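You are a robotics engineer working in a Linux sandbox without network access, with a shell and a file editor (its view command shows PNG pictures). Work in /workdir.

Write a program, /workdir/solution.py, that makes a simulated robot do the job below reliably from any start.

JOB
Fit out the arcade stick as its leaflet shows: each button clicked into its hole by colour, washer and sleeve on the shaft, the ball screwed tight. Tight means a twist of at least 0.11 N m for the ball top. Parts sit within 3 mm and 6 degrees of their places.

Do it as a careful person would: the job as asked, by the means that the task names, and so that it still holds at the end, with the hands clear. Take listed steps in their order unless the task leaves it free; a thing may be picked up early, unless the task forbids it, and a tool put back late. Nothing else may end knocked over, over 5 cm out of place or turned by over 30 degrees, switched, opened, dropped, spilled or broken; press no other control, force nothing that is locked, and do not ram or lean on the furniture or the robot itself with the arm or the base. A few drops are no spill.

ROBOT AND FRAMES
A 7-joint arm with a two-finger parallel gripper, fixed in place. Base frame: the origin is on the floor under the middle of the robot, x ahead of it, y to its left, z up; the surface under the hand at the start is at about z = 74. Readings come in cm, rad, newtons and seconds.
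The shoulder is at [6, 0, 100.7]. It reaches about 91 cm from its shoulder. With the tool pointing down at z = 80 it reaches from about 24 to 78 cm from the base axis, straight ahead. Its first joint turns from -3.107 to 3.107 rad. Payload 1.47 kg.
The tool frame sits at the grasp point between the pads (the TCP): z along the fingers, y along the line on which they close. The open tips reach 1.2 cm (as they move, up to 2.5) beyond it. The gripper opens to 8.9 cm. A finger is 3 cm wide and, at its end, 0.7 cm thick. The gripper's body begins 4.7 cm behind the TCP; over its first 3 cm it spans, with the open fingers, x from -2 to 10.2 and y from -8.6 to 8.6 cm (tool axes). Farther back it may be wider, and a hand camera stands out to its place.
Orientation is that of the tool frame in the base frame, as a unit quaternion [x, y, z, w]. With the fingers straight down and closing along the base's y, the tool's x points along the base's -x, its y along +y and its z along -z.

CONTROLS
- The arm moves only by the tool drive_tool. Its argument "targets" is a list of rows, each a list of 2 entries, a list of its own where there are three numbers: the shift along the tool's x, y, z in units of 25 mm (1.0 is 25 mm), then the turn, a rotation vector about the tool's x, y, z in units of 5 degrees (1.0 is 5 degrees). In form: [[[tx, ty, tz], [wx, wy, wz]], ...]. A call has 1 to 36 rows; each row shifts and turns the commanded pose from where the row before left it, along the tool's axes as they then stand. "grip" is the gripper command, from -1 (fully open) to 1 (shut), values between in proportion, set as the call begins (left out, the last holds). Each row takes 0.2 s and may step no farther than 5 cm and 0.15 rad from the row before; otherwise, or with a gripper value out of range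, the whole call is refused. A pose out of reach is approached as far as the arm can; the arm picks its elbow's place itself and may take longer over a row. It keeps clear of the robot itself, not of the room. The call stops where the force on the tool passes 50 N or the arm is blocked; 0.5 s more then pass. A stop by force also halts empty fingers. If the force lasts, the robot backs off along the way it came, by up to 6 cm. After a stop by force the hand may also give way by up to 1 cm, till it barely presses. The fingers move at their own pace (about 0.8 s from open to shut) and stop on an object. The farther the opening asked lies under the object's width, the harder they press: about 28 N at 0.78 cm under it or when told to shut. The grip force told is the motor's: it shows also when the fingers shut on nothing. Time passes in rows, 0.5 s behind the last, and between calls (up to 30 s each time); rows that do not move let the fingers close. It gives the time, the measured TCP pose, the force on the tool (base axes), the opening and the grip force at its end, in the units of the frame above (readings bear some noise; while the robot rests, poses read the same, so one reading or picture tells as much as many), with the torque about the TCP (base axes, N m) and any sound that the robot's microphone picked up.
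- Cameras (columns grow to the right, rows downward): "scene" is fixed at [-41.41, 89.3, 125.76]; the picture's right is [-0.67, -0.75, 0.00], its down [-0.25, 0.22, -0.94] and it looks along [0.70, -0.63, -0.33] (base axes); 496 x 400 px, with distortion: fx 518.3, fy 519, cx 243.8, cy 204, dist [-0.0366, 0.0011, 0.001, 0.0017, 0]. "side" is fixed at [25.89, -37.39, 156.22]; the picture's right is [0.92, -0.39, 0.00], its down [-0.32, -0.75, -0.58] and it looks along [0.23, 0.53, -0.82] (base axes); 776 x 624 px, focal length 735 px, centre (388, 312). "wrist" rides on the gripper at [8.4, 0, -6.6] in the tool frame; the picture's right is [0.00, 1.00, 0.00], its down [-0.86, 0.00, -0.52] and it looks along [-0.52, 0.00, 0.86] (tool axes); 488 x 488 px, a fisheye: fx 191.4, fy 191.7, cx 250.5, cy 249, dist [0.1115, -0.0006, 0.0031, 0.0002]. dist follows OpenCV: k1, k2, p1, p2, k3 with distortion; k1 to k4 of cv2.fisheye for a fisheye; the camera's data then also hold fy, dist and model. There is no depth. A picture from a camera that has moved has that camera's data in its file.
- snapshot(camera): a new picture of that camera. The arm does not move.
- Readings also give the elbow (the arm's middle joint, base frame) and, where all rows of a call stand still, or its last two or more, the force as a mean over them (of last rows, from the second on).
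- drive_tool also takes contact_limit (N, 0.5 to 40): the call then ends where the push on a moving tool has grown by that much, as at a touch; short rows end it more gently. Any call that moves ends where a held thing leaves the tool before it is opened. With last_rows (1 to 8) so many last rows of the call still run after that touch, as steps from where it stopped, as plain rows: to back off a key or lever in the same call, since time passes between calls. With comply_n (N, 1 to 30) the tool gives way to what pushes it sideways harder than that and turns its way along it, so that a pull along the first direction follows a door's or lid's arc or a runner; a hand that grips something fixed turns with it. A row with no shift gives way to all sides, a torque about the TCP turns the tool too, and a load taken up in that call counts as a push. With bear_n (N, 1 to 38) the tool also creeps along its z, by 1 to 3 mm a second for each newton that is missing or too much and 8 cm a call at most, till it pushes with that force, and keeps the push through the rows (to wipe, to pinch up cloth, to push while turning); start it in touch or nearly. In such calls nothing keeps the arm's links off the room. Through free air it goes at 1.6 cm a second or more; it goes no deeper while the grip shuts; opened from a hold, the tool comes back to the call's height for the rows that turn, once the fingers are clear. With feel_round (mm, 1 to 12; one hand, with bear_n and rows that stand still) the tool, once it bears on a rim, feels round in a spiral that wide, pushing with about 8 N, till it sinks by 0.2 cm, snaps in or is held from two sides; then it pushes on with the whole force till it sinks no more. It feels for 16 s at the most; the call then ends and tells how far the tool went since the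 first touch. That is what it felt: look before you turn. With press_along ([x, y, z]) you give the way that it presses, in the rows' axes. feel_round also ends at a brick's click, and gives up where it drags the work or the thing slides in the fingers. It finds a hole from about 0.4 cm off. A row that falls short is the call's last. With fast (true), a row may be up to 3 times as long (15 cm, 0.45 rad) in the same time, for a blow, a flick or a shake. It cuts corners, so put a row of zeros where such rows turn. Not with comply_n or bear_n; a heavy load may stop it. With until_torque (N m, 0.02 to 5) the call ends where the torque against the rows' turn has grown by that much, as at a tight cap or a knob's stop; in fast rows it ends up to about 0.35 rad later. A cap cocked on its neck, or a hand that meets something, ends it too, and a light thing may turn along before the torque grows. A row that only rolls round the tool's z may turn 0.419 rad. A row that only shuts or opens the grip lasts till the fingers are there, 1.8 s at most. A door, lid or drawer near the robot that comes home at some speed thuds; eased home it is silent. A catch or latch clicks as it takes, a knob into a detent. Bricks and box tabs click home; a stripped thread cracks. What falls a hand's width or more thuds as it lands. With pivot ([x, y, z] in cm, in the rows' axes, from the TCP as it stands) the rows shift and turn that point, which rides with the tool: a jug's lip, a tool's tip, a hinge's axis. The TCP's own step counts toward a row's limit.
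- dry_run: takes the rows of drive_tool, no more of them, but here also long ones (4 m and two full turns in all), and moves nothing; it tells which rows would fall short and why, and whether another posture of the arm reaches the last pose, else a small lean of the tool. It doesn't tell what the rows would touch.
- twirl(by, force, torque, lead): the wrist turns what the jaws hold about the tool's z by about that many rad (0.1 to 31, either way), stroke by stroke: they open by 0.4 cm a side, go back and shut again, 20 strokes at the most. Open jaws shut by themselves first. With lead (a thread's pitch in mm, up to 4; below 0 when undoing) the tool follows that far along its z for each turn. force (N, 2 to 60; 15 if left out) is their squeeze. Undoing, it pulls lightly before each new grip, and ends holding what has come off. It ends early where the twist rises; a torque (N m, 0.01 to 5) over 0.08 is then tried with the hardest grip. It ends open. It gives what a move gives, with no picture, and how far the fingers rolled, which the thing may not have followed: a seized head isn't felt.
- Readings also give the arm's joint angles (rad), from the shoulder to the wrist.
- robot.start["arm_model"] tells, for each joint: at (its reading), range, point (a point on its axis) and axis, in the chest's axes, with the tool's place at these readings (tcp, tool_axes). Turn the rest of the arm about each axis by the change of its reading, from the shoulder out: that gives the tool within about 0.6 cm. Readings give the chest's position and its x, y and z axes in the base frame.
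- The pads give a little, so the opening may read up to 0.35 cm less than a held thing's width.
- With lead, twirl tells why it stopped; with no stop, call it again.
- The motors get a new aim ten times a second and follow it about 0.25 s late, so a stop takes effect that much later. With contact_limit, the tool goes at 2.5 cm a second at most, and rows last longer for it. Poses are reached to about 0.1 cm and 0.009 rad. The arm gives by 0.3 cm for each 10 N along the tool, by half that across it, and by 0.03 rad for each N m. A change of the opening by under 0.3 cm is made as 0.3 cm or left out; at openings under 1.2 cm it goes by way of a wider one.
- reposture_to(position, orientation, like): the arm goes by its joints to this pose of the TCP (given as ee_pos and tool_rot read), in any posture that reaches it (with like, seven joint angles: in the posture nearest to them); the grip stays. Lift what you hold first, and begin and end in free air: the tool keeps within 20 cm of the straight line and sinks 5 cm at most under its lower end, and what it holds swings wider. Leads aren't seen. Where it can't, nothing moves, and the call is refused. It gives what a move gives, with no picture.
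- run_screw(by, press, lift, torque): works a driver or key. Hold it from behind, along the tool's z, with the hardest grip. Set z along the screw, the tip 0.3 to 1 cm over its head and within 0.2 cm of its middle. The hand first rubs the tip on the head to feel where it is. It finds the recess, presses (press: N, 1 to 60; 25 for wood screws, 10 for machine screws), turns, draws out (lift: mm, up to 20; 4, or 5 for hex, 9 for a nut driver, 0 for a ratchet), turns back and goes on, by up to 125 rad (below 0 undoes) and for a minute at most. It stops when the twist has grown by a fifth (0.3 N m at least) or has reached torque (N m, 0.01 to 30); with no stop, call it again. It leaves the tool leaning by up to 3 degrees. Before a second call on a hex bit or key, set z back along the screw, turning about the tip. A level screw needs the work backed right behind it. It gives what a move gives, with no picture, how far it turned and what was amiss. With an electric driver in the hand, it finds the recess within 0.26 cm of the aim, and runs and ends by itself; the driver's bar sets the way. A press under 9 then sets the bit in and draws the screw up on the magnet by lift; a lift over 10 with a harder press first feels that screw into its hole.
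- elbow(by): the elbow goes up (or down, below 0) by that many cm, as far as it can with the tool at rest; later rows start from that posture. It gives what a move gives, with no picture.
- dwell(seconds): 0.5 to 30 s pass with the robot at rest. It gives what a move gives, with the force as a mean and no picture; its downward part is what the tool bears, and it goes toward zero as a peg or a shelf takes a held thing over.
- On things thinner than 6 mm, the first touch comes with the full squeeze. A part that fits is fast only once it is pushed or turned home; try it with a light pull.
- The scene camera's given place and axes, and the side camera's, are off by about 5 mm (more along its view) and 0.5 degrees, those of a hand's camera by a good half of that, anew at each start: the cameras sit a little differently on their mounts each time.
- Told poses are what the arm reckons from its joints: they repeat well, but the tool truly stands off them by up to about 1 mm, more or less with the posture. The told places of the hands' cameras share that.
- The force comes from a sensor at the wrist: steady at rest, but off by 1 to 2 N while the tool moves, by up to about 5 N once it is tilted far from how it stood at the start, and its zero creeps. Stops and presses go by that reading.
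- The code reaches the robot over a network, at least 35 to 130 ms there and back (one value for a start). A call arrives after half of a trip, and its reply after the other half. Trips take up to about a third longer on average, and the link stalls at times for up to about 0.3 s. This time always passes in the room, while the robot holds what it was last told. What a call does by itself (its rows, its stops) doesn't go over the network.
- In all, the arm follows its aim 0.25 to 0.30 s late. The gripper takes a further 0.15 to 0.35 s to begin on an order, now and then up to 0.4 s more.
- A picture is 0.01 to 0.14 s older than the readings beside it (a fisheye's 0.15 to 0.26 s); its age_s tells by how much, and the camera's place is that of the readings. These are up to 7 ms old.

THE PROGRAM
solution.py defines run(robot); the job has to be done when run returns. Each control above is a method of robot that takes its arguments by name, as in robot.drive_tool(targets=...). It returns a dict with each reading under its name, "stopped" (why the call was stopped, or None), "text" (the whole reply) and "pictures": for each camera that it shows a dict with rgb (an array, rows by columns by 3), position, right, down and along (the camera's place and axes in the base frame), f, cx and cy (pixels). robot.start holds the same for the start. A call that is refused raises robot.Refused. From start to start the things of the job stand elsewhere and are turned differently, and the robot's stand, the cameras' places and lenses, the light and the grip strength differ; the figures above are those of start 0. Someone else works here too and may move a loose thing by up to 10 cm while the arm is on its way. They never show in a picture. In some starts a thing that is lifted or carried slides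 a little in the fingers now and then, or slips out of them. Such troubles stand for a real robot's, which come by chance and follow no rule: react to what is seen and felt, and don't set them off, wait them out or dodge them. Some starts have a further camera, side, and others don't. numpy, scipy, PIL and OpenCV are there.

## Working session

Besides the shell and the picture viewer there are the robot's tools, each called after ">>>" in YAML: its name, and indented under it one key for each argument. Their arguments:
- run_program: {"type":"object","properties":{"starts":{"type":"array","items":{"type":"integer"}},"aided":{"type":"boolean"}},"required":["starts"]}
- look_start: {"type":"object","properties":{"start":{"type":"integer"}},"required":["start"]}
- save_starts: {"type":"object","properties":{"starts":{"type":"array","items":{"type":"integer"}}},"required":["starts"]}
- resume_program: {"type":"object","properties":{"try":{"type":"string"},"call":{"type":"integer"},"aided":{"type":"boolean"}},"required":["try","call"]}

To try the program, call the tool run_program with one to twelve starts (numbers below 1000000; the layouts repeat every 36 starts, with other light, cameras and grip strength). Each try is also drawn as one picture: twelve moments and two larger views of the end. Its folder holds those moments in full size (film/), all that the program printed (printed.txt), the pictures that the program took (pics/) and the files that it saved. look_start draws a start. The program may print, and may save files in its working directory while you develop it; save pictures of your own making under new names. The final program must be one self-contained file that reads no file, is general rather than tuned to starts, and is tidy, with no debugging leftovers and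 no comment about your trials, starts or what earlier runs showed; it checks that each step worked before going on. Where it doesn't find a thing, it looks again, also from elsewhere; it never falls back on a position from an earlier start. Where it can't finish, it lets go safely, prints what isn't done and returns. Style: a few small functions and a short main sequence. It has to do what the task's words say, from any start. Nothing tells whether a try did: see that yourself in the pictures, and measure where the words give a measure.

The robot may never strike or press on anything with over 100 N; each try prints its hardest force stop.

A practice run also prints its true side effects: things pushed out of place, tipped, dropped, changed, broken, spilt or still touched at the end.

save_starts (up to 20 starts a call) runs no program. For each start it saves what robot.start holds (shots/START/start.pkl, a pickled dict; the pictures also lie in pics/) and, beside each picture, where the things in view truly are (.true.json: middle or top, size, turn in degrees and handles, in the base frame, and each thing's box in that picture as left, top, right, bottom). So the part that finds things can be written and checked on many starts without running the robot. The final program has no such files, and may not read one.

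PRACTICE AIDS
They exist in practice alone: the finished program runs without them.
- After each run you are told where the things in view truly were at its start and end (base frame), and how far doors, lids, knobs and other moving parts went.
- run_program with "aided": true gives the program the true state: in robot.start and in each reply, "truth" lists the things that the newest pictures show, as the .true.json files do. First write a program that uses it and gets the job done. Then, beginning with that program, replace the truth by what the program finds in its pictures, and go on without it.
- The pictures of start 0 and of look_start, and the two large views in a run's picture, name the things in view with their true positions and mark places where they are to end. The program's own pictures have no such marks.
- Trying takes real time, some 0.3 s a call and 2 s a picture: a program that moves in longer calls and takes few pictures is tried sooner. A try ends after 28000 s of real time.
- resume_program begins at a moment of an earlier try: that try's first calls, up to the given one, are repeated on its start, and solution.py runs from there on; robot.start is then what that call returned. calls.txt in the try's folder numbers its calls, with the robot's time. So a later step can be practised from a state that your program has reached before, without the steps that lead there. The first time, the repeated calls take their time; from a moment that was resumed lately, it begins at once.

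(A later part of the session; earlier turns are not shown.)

View /workdir/runs/045_start148/film.png

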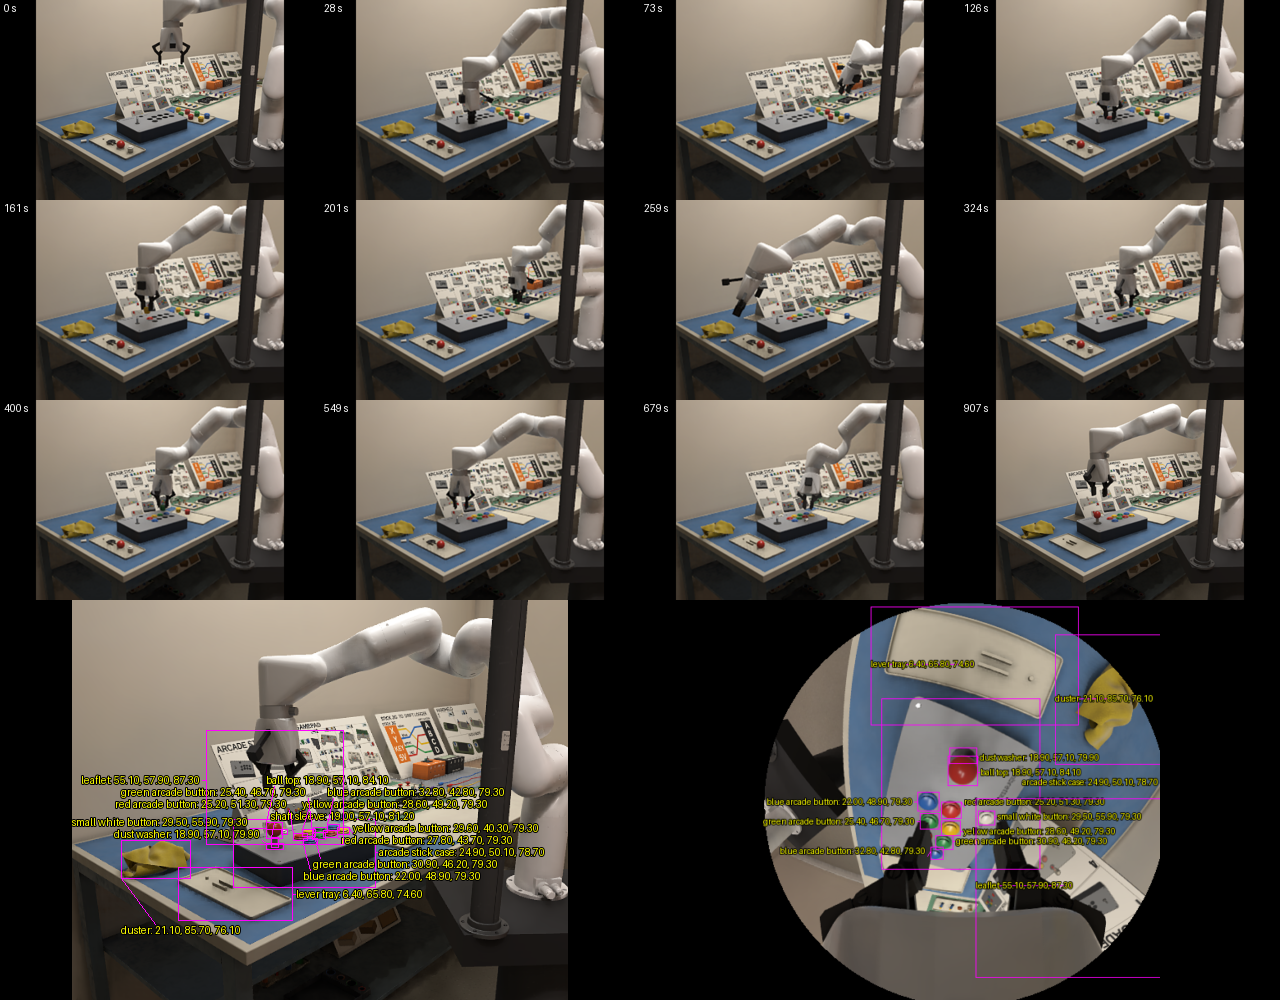

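>>> run_program:
  starts: [36048,36049,36050,36051,36052,36053,36054,36055,36056,36057,36058,36059]

```text
start 36048: the program ran to its end; ended at 756 s after 427 calls; force stops 0; side effects: none; picture: runs/046_start36048/film.png
truly, at the start (base frame, cm): arcade stick case middle [24.9, 51.1, 78.7], turned -43.0 degrees; dust washer middle [8.6, 68.0, 75.3], turned -45.0 degrees; shaft sleeve middle [11.0, 72.0, 75.6], turned -134.0 degrees; red arcade button middle [48.7, 30.6, 75.8], turned -44.0 degrees; yellow arcade button middle [34.9, 26.1, 75.8], turned -44.0 degrees; green arcade button middle [44.3, 26.0, 75.8], turned -44.0 degrees; blue arcade button middle [48.3, 39.9, 75.8], turned -44.0 degrees; blue arcade button middle [39.8, 21.4, 75.8], turned -44.0 degrees; green arcade button middle [43.8, 35.3, 75.8], turned -44.0 degrees; red arcade button middle [39.4, 30.7, 75.8], turned -44.0 degrees; yellow arcade button middle [53.2, 35.1, 75.8], turned -44.0 degrees; small white button middle [-0.4, 59.0, 75.8], turned -45.0 degrees; ball top middle [4.0, 63.4, 76.0], turned -45.0 degrees; button tray middle [44.1, 30.6, 74.5], turned -44.0 degrees; lever tray middle [6.4, 65.8, 74.6], turned -45.0 degrees
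truly, at the end (base frame, cm): arcade stick case middle [17.9, 46.1, 78.7], turned -41.0 degrees; dust washer middle [10.7, 51.8, 79.9], turned -48.0 degrees; shaft sleeve middle [10.7, 51.8, 81.2], turned -146.0 degrees; red arcade button middle [22.0, 40.4, 79.3], turned -13.0 degrees; yellow arcade button middle [21.8, 45.9, 79.3], turned -15.0 degrees; green arcade button middle [24.6, 43.4, 79.3], turned -10.0 degrees; blue arcade button middle [15.3, 44.3, 79.3], turned -10.0 degrees; blue arcade button middle [27.1, 40.5, 79.3], turned -13.0 degrees; green arcade button middle [19.1, 42.9, 79.3], turned -15.0 degrees; red arcade button middle [18.0, 47.3, 79.3], turned -14.0 degrees; yellow arcade button middle [24.5, 37.5, 79.3], turned -19.0 degrees; small white button middle [21.3, 52.7, 79.3], turned -68.0 degrees; ball top middle [10.7, 51.8, 84.1], turned -174.0 degrees; lever tray middle [6.4, 65.8, 74.6], turned -45.0 degrees; duster middle [21.1, 85.7, 76.1], its own corners [[21.4, 80.9, 74.1], [29.8, 81.9, 74.1], [21.1, 78.5, 74.1], [23.3, 93.1, 74.1]], 18% lying open; button tray middle [44.1, 30.6, 74.5], turned -44.0 degrees
The arcade stick is fitted out.

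start 36049: the program ran to its end; ended at 785 s after 446 calls; force stops 0; side effects: none; picture: runs/046_start36049/film.png
truly, at the start (base frame, cm): arcade stick case middle [33.7, 52.1, 78.7], turned -52.0 degrees; dust washer middle [15.7, 68.0, 75.3], turned -45.0 degrees; shaft sleeve middle [19.5, 76.2, 75.6], turned 29.0 degrees; red arcade button middle [54.7, 28.1, 75.8], turned -45.0 degrees; yellow arcade button middle [40.8, 24.0, 75.8], turned -45.0 degrees; green arcade button middle [50.2, 23.7, 75.8], turned -45.0 degrees; blue arcade button middle [54.5, 37.5, 75.8], turned -45.0 degrees; blue arcade button middle [45.6, 19.2, 75.8], turned -45.0 degrees; green arcade button middle [50.0, 33.0, 75.8], turned -45.0 degrees; red arcade button middle [45.4, 28.5, 75.8], turned -45.0 degrees; yellow arcade button middle [59.3, 32.6, 75.8], turned -45.0 degrees; small white button middle [6.6, 59.0, 75.8], turned -45.0 degrees; ball top middle [11.0, 63.4, 76.0], turned -45.0 degrees; lever tray middle [13.4, 65.8, 74.6], turned -45.0 degrees
truly, at the end (base frame, cm): arcade stick case middle [30.9, 45.3, 78.7], turned -54.0 degrees; dust washer middle [25.2, 52.5, 79.9], turned -57.0 degrees; shaft sleeve middle [25.2, 52.5, 81.2], turned 46.0 degrees; red arcade button middle [33.7, 38.9, 79.3], turned -21.0 degrees; yellow arcade button middle [35.4, 35.4, 79.3], turned -23.0 degrees; green arcade button middle [36.9, 41.2, 79.3], turned -20.0 degrees; blue arcade button middle [28.0, 44.2, 79.3], turned -23.0 degrees; blue arcade button middle [38.6, 37.8, 79.3], turned -18.0 degrees; green arcade button middle [31.4, 41.9, 79.3], turned -27.0 degrees; red arcade button middle [31.3, 46.5, 79.3], turned -23.0 degrees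; yellow arcade button middle [34.6, 44.3, 79.3], turned -20.0 degrees; small white button middle [35.7, 51.0, 79.3], turned -72.0 degrees; ball top middle [25.2, 52.5, 84.1], turned 39.0 degrees; lever tray middle [13.4, 65.8, 74.6], turned -45.0 degrees; duster middle [28.1, 85.7, 76.1], its own corners [[28.5, 80.9, 74.1], [36.9, 81.9, 74.1], [28.2, 78.5, 74.1], [30.4, 93.1, 74.1]], 18% lying open; leaflet middle [57.3, 69.6, 87.3], turned -55.0 degrees
Trying again: the pictures of the case disagree.
The arcade stick is fitted out.

start 36050: the program ran to its end; ended at 747 s after 426 calls; force stops 0; side effects: none; picture: runs/046_start36050/film.png
truly, at the start (base frame, cm): arcade stick case middle [48.5, 22.9, 78.7], turned -87.0 degrees; dust washer middle [49.2, 47.0, 75.3], turned -90.0 degrees; shaft sleeve middle [53.3, 44.1, 75.6], turned 171.0 degrees; red arcade button middle [50.4, -7.5, 75.8], turned -91.0 degrees; yellow arcade button middle [37.7, -0.6, 75.8], turned -91.0 degrees; green arcade button middle [44.0, -7.5, 75.8], turned -91.0 degrees; blue arcade button middle [56.9, -0.8, 75.8], turned -91.0 degrees; blue arcade button middle [37.6, -7.4, 75.8], turned -91.0 degrees; green arcade button middle [50.5, -0.7, 75.8], turned -91.0 degrees; red arcade button middle [44.1, -0.7, 75.8], turned -91.0 degrees; yellow arcade button middle [56.8, -7.6, 75.8], turned -91.0 degrees; small white button middle [36.4, 47.0, 75.8], turned -90.0 degrees; ball top middle [42.6, 47.0, 76.0], turned -90.0 degrees; button tray middle [47.3, -4.1, 74.5], turned -91.0 degrees
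truly, at the end (base frame, cm): arcade stick case middle [48.5, 23.0, 78.7], turned -87.0 degrees; dust washer middle [47.6, 32.1, 79.9], turned -99.0 degrees; shaft sleeve middle [47.6, 32.1, 81.2], turned 27.0 degrees; red arcade button middle [49.4, 23.8, 79.3], turned -53.0 degrees; yellow arcade button middle [51.0, 20.1, 79.3], turned -68.0 degrees; green arcade button middle [47.0, 19.9, 79.3], turned -59.0 degrees; blue arcade button middle [50.7, 12.4, 79.3], turned -77.0 degrees; blue arcade button middle [45.4, 23.6, 79.3], turned -45.0 degrees; green arcade button middle [51.2, 16.3, 79.3], turned -75.0 degrees; red arcade button middle [47.2, 16.1, 79.3], turned -71.0 degrees; yellow arcade button middle [46.8, 12.3, 79.3], turned -63.0 degrees; small white button middle [55.6, 25.1, 79.3], turned -121.0 degrees; ball top middle [47.7, 32.1, 84.1], turned 134.0 degrees; lever tray middle [46.0, 47.0, 74.6], turned -90.0 degrees; leaflet middle [78.5, 18.5, 87.3], turned -78.0 degrees; duster middle [70.5, 50.8, 76.1], its own corners [[67.3, 47.1, 74.1], [74.0, 41.9, 74.1], [65.4, 45.6, 74.1], [77.3, 54.4, 74.1]], 18% lying open
The arcade stick is fitted out.

start 36051: the program ran to its end; ended at 771 s after 424 calls; force stops 0; side effects: none; picture: runs/046_start36051/film.png
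truly, at the start (base frame, cm): arcade stick case middle [32.2, 55.5, 78.7], turned -41.0 degrees; dust washer middle [12.2, 71.6, 75.3], turned -45.0 degrees; shaft sleeve middle [20.0, 74.2, 75.6], turned -150.0 degrees; red arcade button middle [51.2, 32.5, 75.8], turned -49.0 degrees; yellow arcade button middle [37.1, 29.1, 75.8], turned -49.0 degrees; green arcade button middle [46.4, 28.2, 75.8], turned -49.0 degrees; blue arcade button middle [51.5, 41.8, 75.8], turned -49.0 degrees; blue arcade button middle [41.6, 24.0, 75.8], turned -49.0 degrees; green arcade button middle [46.7, 37.6, 75.8], turned -49.0 degrees; red arcade button middle [41.9, 33.3, 75.8], turned -49.0 degrees; yellow arcade button middle [56.0, 36.7, 75.8], turned -49.0 degrees; small white button middle [3.1, 62.5, 75.8], turned -45.0 degrees; ball top middle [7.5, 66.9, 76.0], turned -45.0 degrees
truly, at the end (base frame, cm): arcade stick case middle [32.2, 55.5, 78.7], turned -41.0 degrees; dust washer middle [25.0, 61.3, 79.9], turned -58.0 degrees; shaft sleeve middle [25.0, 61.2, 81.2], turned 158.0 degrees; red arcade button middle [32.3, 56.8, 79.3], turned -18.0 degrees; yellow arcade button middle [38.8, 47.0, 79.3], turned -39.0 degrees; green arcade button middle [33.5, 52.4, 79.3], turned -21.0 degrees; blue arcade button middle [41.5, 50.0, 79.3], turned -38.0 degrees; blue arcade button middle [29.7, 53.8, 79.3], turned -15.0 degrees; green arcade button middle [39.0, 52.9, 79.3], turned -33.0 degrees; red arcade button middle [36.4, 49.9, 79.3], turned -34.0 degrees; yellow arcade button middle [36.1, 55.4, 79.3], turned -23.0 degrees; small white button middle [35.6, 62.2, 79.3], turned -75.0 degrees; ball top middle [25.0, 61.2, 84.1], turned -67.0 degrees; lever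 tray middle [9.9, 69.3, 74.6], turned -45.0 degrees; leaflet middle [56.6, 66.1, 87.3], turned -45.0 degrees; duster middle [24.6, 89.3, 76.1], its own corners [[25.0, 84.4, 74.1], [33.3, 85.4, 74.1], [24.6, 82.1, 74.1], [26.8, 96.6, 74.1]], 18% lying open
The arcade stick is fitted out.

start 36052: the program ran to its end; ended at 810 s after 453 calls; force stops 0; side effects: none; picture: runs/046_start36052/film.png
truly, at the start (base frame, cm): arcade stick case middle [51.5, 11.3, 78.7], turned -86.0 degrees; dust washer middle [49.2, 37.0, 75.3], turned -90.0 degrees; shaft sleeve middle [53.5, 40.1, 75.6], turned 12.0 degrees; red arcade button middle [51.7, -17.8, 75.8], turned -86.0 degrees; yellow arcade button middle [38.4, -11.9, 75.8], turned -86.0 degrees; green arcade button middle [45.3, -18.3, 75.8], turned -86.0 degrees; blue arcade button middle [57.6, -10.6, 75.8], turned -86.0 degrees; blue arcade button middle [38.9, -18.7, 75.8], turned -86.0 degrees; green arcade button middle [51.2, -11.0, 75.8], turned -86.0 degrees; red arcade button middle [44.8, -11.5, 75.8], turned -86.0 degrees; yellow arcade button middle [58.1, -17.3, 75.8], turned -86.0 degrees; small white button middle [36.4, 37.0, 75.8], turned -90.0 degrees; ball top middle [42.6, 37.0, 76.0], turned -90.0 degrees; button tray middle [48.3, -14.6, 74.5], turned -86.0 degrees; leaflet middle [75.6, -4.4, 87.3], turned -92.0 degrees
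truly, at the end (base frame, cm): arcade stick case middle [51.5, 11.3, 78.7], turned -85.0 degrees; dust washer middle [50.3, 20.4, 79.9], turned -107.0 degrees; shaft sleeve middle [50.3, 20.4, 81.2], turned -27.0 degrees; red arcade button middle [50.4, 4.4, 79.3], turned -56.0 degrees; yellow arcade button middle [54.1, 8.5, 79.3], turned -56.0 degrees; green arcade button middle [54.4, 4.7, 79.3], turned -53.0 degrees; blue arcade button middle [48.4, 11.9, 79.3], turned -61.0 degrees; blue arcade button middle [54.1, 0.9, 79.3], turned -57.0 degrees; green arcade button middle [50.1, 8.2, 79.3], turned -65.0 degrees; red arcade button middle [52.4, 12.2, 79.3], turned -55.0 degrees; yellow arcade button middle [50.1, 0.6, 79.3], turned -67.0 degrees; small white button middle [58.5, 13.7, 79.3], turned -126.0 degrees; ball top middle [50.3, 20.4, 84.1], turned -86.0 degrees; lever tray middle [46.0, 37.0, 74.6], turned -90.0 degrees; duster middle [70.5, 40.8, 76.1], its own corners [[67.3, 37.1, 74.1], [74.0, 31.9, 74.1], [65.4, 35.6, 74.1], [77.3, 44.4, 74.1]], 18% lying open; leaflet middle [75.6, -4.4, 87.3], turned -92.0 degrees
Trying again: the red button is not there at a closer look.
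The arcade stick is fitted out.

start 36053: the program ran to its end; ended at 835 s after 460 calls; force stops 0; side effects: none; picture: runs/046_start36053/film.png
truly, at the start (base frame, cm): arcade stick case middle [26.4, 59.4, 78.7], turned -48.0 degrees; dust washer middle [8.6, 75.1, 75.3], turned -45.0 degrees; shaft sleeve middle [14.4, 74.6, 75.6], turned -50.0 degrees; red arcade button middle [50.1, 36.8, 75.8], turned -42.0 degrees; yellow arcade button middle [36.5, 31.9, 75.8], turned -42.0 degrees; green arcade button middle [45.8, 32.1, 75.8], turned -42.0 degrees; blue arcade button middle [49.3, 46.1, 75.8], turned -42.0 degrees; blue arcade button middle [41.5, 27.3, 75.8], turned -42.0 degrees; green arcade button middle [45.1, 41.4, 75.8], turned -42.0 degrees; red arcade button middle [40.8, 36.6, 75.8], turned -42.0 degrees; yellow arcade button middle [54.4, 41.6, 75.8], turned -42.0 degrees; small white button middle [-0.4, 66.0, 75.8], turned -45.0 degrees; ball top middle [4.0, 70.4, 76.0], turned -45.0 degrees; lever tray middle [6.4, 72.8, 74.6], turned -45.0 degrees
truly, at the end (base frame, cm): arcade stick case middle [26.4, 59.4, 78.7], turned -48.0 degrees; dust washer middle [20.0, 66.0, 79.9], turned -73.0 degrees; shaft sleeve middle [20.0, 66.0, 81.2], turned -56.0 degrees; red arcade button middle [29.8, 53.3, 79.3], turned -13.0 degrees; yellow arcade button middle [30.2, 58.8, 79.3], turned -22.0 degrees; green arcade button middle [27.2, 56.1, 79.3], turned -7.0 degrees; blue arcade button middle [34.8, 52.7, 79.3], turned -29.0 degrees; blue arcade button middle [23.7, 58.0, 79.3], turned -4.0 degrees; green arcade button middle [32.7, 55.9, 79.3], turned -22.0 degrees; red arcade button middle [26.6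, 60.7, 79.3], turned -20.0 degrees; yellow arcade button middle [31.8, 50.0, 79.3], turned -19.0 degrees; small white button middle [30.6, 65.5, 79.3], turned -70.0 degrees; ball top middle [20.0, 66.0, 84.1], turned 121.0 degrees; lever tray middle [6.4, 72.8, 74.6], turned -45.0 degrees; leaflet middle [47.2, 71.7, 87.3], turned -44.0 degrees; duster middle [21.1, 92.8, 76.1], its own corners [[21.4, 88.0, 74.1], [29.8, 89.0, 74.1], [21.1, 85.6, 74.1], [23.3, 100.2, 74.1]], 18% lying open
The arcade stick is fitted out.

start 36054: the program ran to its end; ended at 878 s after 513 calls; force stops 0; side effects: none; picture: runs/046_start36054/film.png
truly, at the start (base frame, cm): arcade stick case middle [33.9, 58.5, 78.7], turned -50.0 degrees; dust washer middle [15.7, 75.1, 75.3], turned -45.0 degrees; shaft sleeve middle [24.5, 78.3, 75.6], turned 59.0 degrees; red arcade button middle [56.0, 37.4, 75.8], turned -42.0 degrees; yellow arcade button middle [42.4, 32.5, 75.8], turned -42.0 degrees; green arcade button middle [51.7, 32.6, 75.8], turned -42.0 degrees; blue arcade button middle [55.3, 46.7, 75.8], turned -42.0 degrees; blue arcade button middle [47.4, 27.9, 75.8], turned -42.0 degrees; green arcade button middle [51.0, 42.0, 75.8], turned -42.0 degrees; red arcade button middle [46.7, 37.2, 75.8], turned -42.0 degrees; yellow arcade button middle [60.3, 42.1, 75.8], turned -42.0 degrees; small white button middle [6.6, 66.0, 75.8], turned -45.0 degrees; ball top middle [11.0, 70.4, 76.0], turned -45.0 degrees; button tray middle [51.4, 37.3, 74.5], turned -42.0 degrees
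truly, at the end (base frame, cm): arcade stick case middle [27.1, 53.1, 78.7], turned -50.0 degrees; dust washer middle [20.9, 60.0, 79.9], turned -53.0 degrees; shaft sleeve middle [20.9, 59.9, 81.2], turned 75.0 degrees; red arcade button middle [30.2, 46.9, 79.3], turned -14.0 degrees; yellow arcade button middle [30.9, 52.4, 79.3], turned -20.0 degrees; green arcade button middle [33.3, 49.4, 79.3], turned -16.0 degrees; blue arcade button middle [24.3, 51.8, 79.3], turned -17.0 degrees; blue arcade button middle [35.3, 46.1, 79.3], turned -10.0 degrees; green arcade button middle [27.8, 49.8, 79.3], turned -21.0 degrees; red arcade button middle [27.4, 54.4, 79.3], turned -8.0 degrees; yellow arcade button middle [32.2, 43.6, 79.3], turned -59.0 degrees; small white button middle [31.5, 59.1, 79.3], turned -64.0 degrees; ball top middle [20.9, 60.0, 84.1], turned 150.0 degrees; lever tray middle [13.4, 72.8, 74.6], turned -45.0 degrees; leaflet middle [55.0, 73.6, 87.3], turned -43.0 degrees; duster middle [28.1, 92.8, 76.1], its own corners [[28.5, 88.0, 74.1], [36.9, 89.0, 74.1], [28.2, 85.6, 74.1], [30.4, 100.2, 74.1]], 18% lying open
Trying again: the pictures of the case disagree.
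Trying again: the part slipped out.
The arcade stick is fitted out.

start 36055: the program ran to its end; ended at 795 s after 459 calls; force stops 0; side effects: none; picture: runs/046_start36055/film.png
truly, at the start (base frame, cm): arcade stick case middle [50.8, 11.7, 78.7], turned -83.0 degrees; dust washer middle [45.1, 37.7, 75.3], turned -83.0 degrees; shaft sleeve middle [53.3, 39.7, 75.6], turned 107.0 degrees; red arcade button middle [48.4, -17.8, 75.8], turned -93.0 degrees; yellow arcade button middle [36.0, -10.4, 75.8], turned -93.0 degrees; green arcade button middle [42.0, -17.5, 75.8], turned -93.0 degrees; blue arcade button middle [55.1, -11.3, 75.8], turned -93.0 degrees; blue arcade button middle [35.7, -17.2, 75.8], turned -93.0 degrees; green arcade button middle [48.8, -11.0, 75.8], turned -93.0 degrees; red arcade button middle [42.4, -10.7, 75.8], turned -93.0 degrees; yellow arcade button middle [54.8, -18.1, 75.8], turned -93.0 degrees; small white button middle [32.4, 36.1, 75.8], turned -83.0 degrees; ball top middle [38.5, 36.9, 76.0], turned -83.0 degrees; lever tray middle [41.9, 37.3, 74.6], turned -83.0 degrees; leaflet middle [76.3, 1.8, 87.3], turned -84.0 degrees; duster middle [70.5, 40.8, 76.1], its own corners [[67.3, 37.1, 74.1], [74.0, 31.9, 74.1], [65.4, 35.6, 74.1], [77.3, 44.4, 74.1]], 18% lying open
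truly, at the end (base frame, cm): arcade stick case middle [50.8, 11.7, 78.7], turned -83.0 degrees; dust washer middle [49.3, 20.8, 79.9], turned -110.0 degrees; shaft sleeve middle [49.3, 20.8, 81.2], turned 72.0 degrees; red arcade button middle [51.7, 12.6, 79.3], turned -53.0 degrees; yellow arcade button middle [50.0, 0.9, 79.3], turned -75.0 degrees; green arcade button middle [54.1, 5.2, 79.3], turned -61.0 degrees; blue arcade button middle [54.0, 1.4, 79.3], turned -75.0 degrees; blue arcade button middle [47.7, 12.1, 79.3], turned -49.0 degrees; green arcade button middle [49.6, 8.5, 79.3], turned -65.0 degrees; red arcade button middle [50.1, 4.7, 79.3], turned -70.0 degrees; yellow arcade button middle [53.6, 9.0, 79.3], turned -65.0 degrees; small white button middle [57.7, 14.4, 79.3], turned -125.0 degrees; ball top middle [49.3, 20.7, 84.1], turned 56.0 degrees; lever tray middle [41.9, 37.3, 74.6], turned -83.0 degrees; duster middle [70.5, 40.8, 76.1], its own corners [[67.3, 37.1, 74.1], [74.0, 31.9, 74.1], [65.4, 35.6, 74.1], [77.3, 44.4, 74.1]], 18% lying open; leaflet middle [76.3, 1.8, 87.3], turned -84.0 degrees
The arcade stick is fitted out.

start 36056: the program ran to its end; ended at 788 s after 454 calls; force stops 0; side effects: none; picture: runs/046_start36056/film.png
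truly, at the start (base frame, cm): arcade stick case middle [48.0, 16.9, 78.7], turned -99.0 degrees; dust washer middle [49.2, 42.0, 75.3], turned -90.0 degrees; shaft sleeve middle [53.8, 49.3, 74.6], turned -147.0 degrees; red arcade button middle [49.6, -14.1, 75.8], turned -86.0 degrees; yellow arcade button middle [36.4, -8.3, 75.8], turned -86.0 degrees; green arcade button middle [43.3, -14.6, 75.8], turned -86.0 degrees; blue arcade button middle [55.5, -6.8, 75.8], turned -86.0 degrees; blue arcade button middle [36.9, -15.0, 75.8], turned -86.0 degrees; green arcade button middle [49.1, -7.3, 75.8], turned -86.0 degrees; red arcade button middle [42.7, -7.8, 75.8], turned -86.0 degrees; yellow arcade button middle [56.0, -13.6, 75.8], turned -86.0 degrees; small white button middle [36.4, 42.0, 75.8], turned -90.0 degrees; ball top middle [42.6, 42.0, 76.0], turned -90.0 degrees; button tray middle [46.2, -10.9, 74.5], turned -86.0 degrees; battery cell middle [56.3, -29.4, 74.9], turned -90.0 degrees; battery cell middle [60.3, -29.4, 74.9], turned -90.0 degrees
truly, at the end (base frame, cm): arcade stick case middle [47.9, 16.9, 78.7], turned -99.0 degrees; dust washer middle [48.9, 26.0, 79.9], turned -103.0 degrees; shaft sleeve middle [49.0, 26.1, 81.2], turned -97.0 degrees; red arcade button middle [45.3, 10.5, 79.3], turned -54.0 degrees; yellow arcade button middle [49.8, 13.6, 79.3], turned -53.0 degrees; green arcade button middle [49.3, 9.8, 79.3], turned -54.0 degrees; blue arcade button middle [48.1, 6.2, 79.3], turned -70.0 degrees; blue arcade button middle [45.1, 18.2, 79.3], turned -32.0 degrees; green arcade button middle [45.9, 14.2, 79.3], turned -56.0 degrees; red arcade button middle [49.1, 17.6, 79.3], turned -55.0 degrees; yellow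 arcade button middle [44.1, 6.8, 79.3], turned -61.0 degrees; small white button middle [55.3, 17.6, 79.3], turned -128.0 degrees; ball top middle [49.0, 26.1, 84.1], turned 130.0 degrees; lever tray middle [46.0, 42.0, 74.6], turned -90.0 degrees; leaflet middle [76.6, 13.2, 87.3], turned -90.0 degrees; duster middle [70.5, 45.8, 76.1], its own corners [[67.3, 42.1, 74.1], [74.0, 36.9, 74.1], [65.4, 40.6, 74.1], [77.3, 49.4, 74.1]], 18% lying open
Trying again: the yellow button is not there at a closer look.
The arcade stick is fitted out.

start 36057: the program ran to its end; ended at 804 s after 451 calls; force stops 0; side effects: none; picture: runs/046_start36057/film.png
truly, at the start (base frame, cm): arcade stick case middle [23.7, 58.1, 78.7], turned -48.0 degrees; dust washer middle [5.1, 71.6, 75.3], turned -45.0 degrees; shaft sleeve middle [10.9, 71.8, 75.6], turned 77.0 degrees; red arcade button middle [45.7, 34.4, 75.8], turned -42.0 degrees; yellow arcade button middle [32.1, 29.5, 75.8], turned -42.0 degrees; green arcade button middle [41.5, 29.7, 75.8], turned -42.0 degrees; blue arcade button middle [45.0, 43.8, 75.8], turned -42.0 degrees; blue arcade button middle [37.2, 24.9, 75.8], turned -42.0 degrees; green arcade button middle [40.7, 39.0, 75.8], turned -42.0 degrees; red arcade button middle [36.4, 34.2, 75.8], turned -42.0 degrees; yellow arcade button middle [50.0, 39.2, 75.8], turned -42.0 degrees; small white button middle [-4.0, 62.5, 75.8], turned -45.0 degrees; ball top middle [0.4, 66.9, 76.0], turned -45.0 degrees; button tray middle [41.1, 34.3, 74.5], turned -42.0 degrees
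truly, at the end (base frame, cm): arcade stick case middle [23.7, 58.1, 78.7], turned -48.0 degrees; dust washer middle [17.3, 64.7, 79.9], turned -56.0 degrees; shaft sleeve middle [17.2, 64.7, 81.2], turned 87.0 degrees; red arcade button middle [27.0, 52.0, 79.3], turned -12.0 degrees; yellow arcade button middle [29.1, 48.7, 79.3], turned -24.0 degrees; green arcade button middle [24.5, 54.8, 79.3], turned -13.0 degrees; blue arcade button middle [32.1, 51.4, 79.3], turned -23.0 degrees; blue arcade button middle [20.9, 56.7, 79.3], turned -6.0 degrees; green arcade button middle [30.0, 54.6, 79.3], turned -21.0 degrees; red arcade button middle [23.9, 59.4, 79.3], turned -20.0 degrees; yellow arcade button middle [27.5, 57.5, 79.3], turned -17.0 degrees; small white button middle [27.8, 64.2, 79.3], turned -70.0 degrees; ball top middle [17.2, 64.7, 84.1], turned -40.0 degrees; lever tray middle [2.8, 69.3, 74.6], turned -45.0 degrees; duster middle [17.5, 89.3, 76.1], its own corners [[17.9, 84.4, 74.1], [26.3, 85.4, 74.1], [17.6, 82.1, 74.1], [19.8, 96.6, 74.1]], 18% lying open; leaflet middle [48.1, 74.0, 87.3], turned -41.0 degrees
Trying again: the yellow button is not there at a closer look.
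The arcade stick is fitted out.

start 36058: the program ran to its end; ended at 905 s after 487 calls; force stops 0; side effects: none; picture: runs/046_start36058/film.png
truly, at the start (base frame, cm): arcade stick case middle [49.4, 28.4, 78.7], turned 97.0 degrees; dust washer middle [49.2, 52.0, 75.3], turned -90.0 degrees; shaft sleeve middle [56.1, 56.2, 75.6], turned 82.0 degrees; red arcade button middle [50.1, -3.2, 75.8], turned -87.0 degrees; yellow arcade button middle [36.9, 2.9, 75.8], turned -87.0 degrees; green arcade button middle [43.7, -3.5, 75.8], turned -87.0 degrees; blue arcade button middle [56.1, 3.9, 75.8], turned -87.0 degrees; blue arcade button middle [37.3, -3.9, 75.8], turned -87.0 degrees; green arcade button middle [49.7, 3.6, 75.8], turned -87.0 degrees; red arcade button middle [43.3, 3.3, 75.8], turned -87.0 degrees; yellow arcade button middle [56.5, -2.9, 75.8], turned -87.0 degrees; small white button middle [36.4, 52.0, 75.8], turned -90.0 degrees; ball top middle [42.6, 52.0, 76.0], turned -90.0 degrees; lever tray middle [46.0, 52.0, 74.6], turned -90.0 degrees
truly, at the end (base frame, cm): arcade stick case middle [49.4, 28.4, 78.7], turned 97.0 degrees; dust washer middle [50.9, 19.3, 79.9], turned -116.0 degrees; shaft sleeve middle [50.9, 19.4, 81.2], turned 33.0 degrees; red arcade button middle [48.5, 27.5, 79.3], turned -46.0 degrees; yellow arcade button middle [46.6, 31.1, 79.3], turned -56.0 degrees; green arcade button middle [50.6, 31.6, 79.3], turned -45.0 degrees; blue arcade button middle [46.2, 38.7, 79.3], turned -51.0 degrees; blue arcade button middle [52.4, 28.0, 79.3], turned -45.0 degrees; green arcade button middle [46.1, 34.9, 79.3], turned -56.0 degrees; red arcade button middle [50.1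, 35.4, 79.3], turned -56.0 degrees; yellow arcade button middle [50.2, 39.2, 79.3], turned -42.0 degrees; small white button middle [42.4, 25.7, 79.3], turned -111.0 degrees; ball top middle [50.9, 19.3, 84.1], turned -95.0 degrees; leaflet middle [76.0, 15.9, 87.3], turned -83.0 degrees; button tray middle [46.7, 0.0, 74.5], turned -87.0 degrees; lever tray middle [46.0, 52.0, 74.6], turned -90.0 degrees
The arcade stick is fitted out.

start 36059: the program ran to its end; ended at 738 s after 423 calls; force stops 0; side effects: none; picture: runs/046_start36059/film.png
truly, at the start (base frame, cm): arcade stick case middle [43.8, 17.9, 78.7], turned -103.0 degrees; dust washer middle [44.2, 42.0, 75.3], turned -90.0 degrees; shaft sleeve middle [48.1, 46.1, 75.6], turned 109.0 degrees; red arcade button middle [45.1, -13.4, 75.8], turned -83.0 degrees; yellow arcade button middle [31.5, -8.2, 75.8], turned -83.0 degrees; green arcade button middle [38.7, -14.2, 75.8], turned -83.0 degrees; blue arcade button middle [50.6, -5.9, 75.8], turned -83.0 degrees; blue arcade button middle [32.4, -15.0, 75.8], turned -83.0 degrees; green arcade button middle [44.2, -6.7, 75.8], turned -83.0 degrees; red arcade button middle [37.9, -7.5, 75.8], turned -83.0 degrees; yellow arcade button middle [51.4, -12.6, 75.8], turned -83.0 degrees; small white button middle [31.4, 42.0, 75.8], turned -90.0 degrees; ball top middle [37.6, 42.0, 76.0], turned -90.0 degrees; leaflet middle [71.0, 9.5, 87.3], turned -83.0 degrees; button tray middle [41.5, -10.4, 74.5], turned -83.0 degrees
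truly, at the end (base frame, cm): arcade stick case middle [43.8, 17.9, 78.7], turned -102.0 degrees; dust washer middle [45.3, 27.0, 79.9], turned -101.0 degrees; shaft sleeve middle [45.3, 27.0, 81.2], turned 52.0 degrees; red arcade button middle [40.7, 11.6, 79.3], turned -44.0 degrees; yellow arcade button middle [45.5, 14.4, 79.3], turned -42.0 degrees; green arcade button middle [44.6, 10.7, 79.3], turned -42.0 degrees; blue arcade button middle [41.0, 19.3, 79.3], turned -47.0 degrees; blue arcade button middle [43.2, 7.1, 79.3], turned -39.0 degrees; green arcade button middle [41.6, 15.3, 79.3], turned -52.0 degrees; red arcade button middle [44.9, 18.4, 79.3], turned -45.0 degrees; yellow arcade button middle [39.3, 8.0, 79.3], turned -54.0 degrees; small white button middle [51.2, 18.1, 79.3], turned -127.0 degrees; ball top middle [45.4, 26.9, 84.1], turned -106.0 degrees; lever tray middle [41.0, 42.0, 74.6], turned -90.0 degrees; duster middle [65.5, 45.8, 76.1], its own corners [[62.3, 42.1, 74.1], [69.0, 36.8, 74.1], [60.4, 40.6, 74.1], [72.3, 49.4, 74.1]], 18% lying open; leaflet middle [71.0, 9.5, 87.3], turned -83.0 degrees
The arcade stick is fitted out.
```

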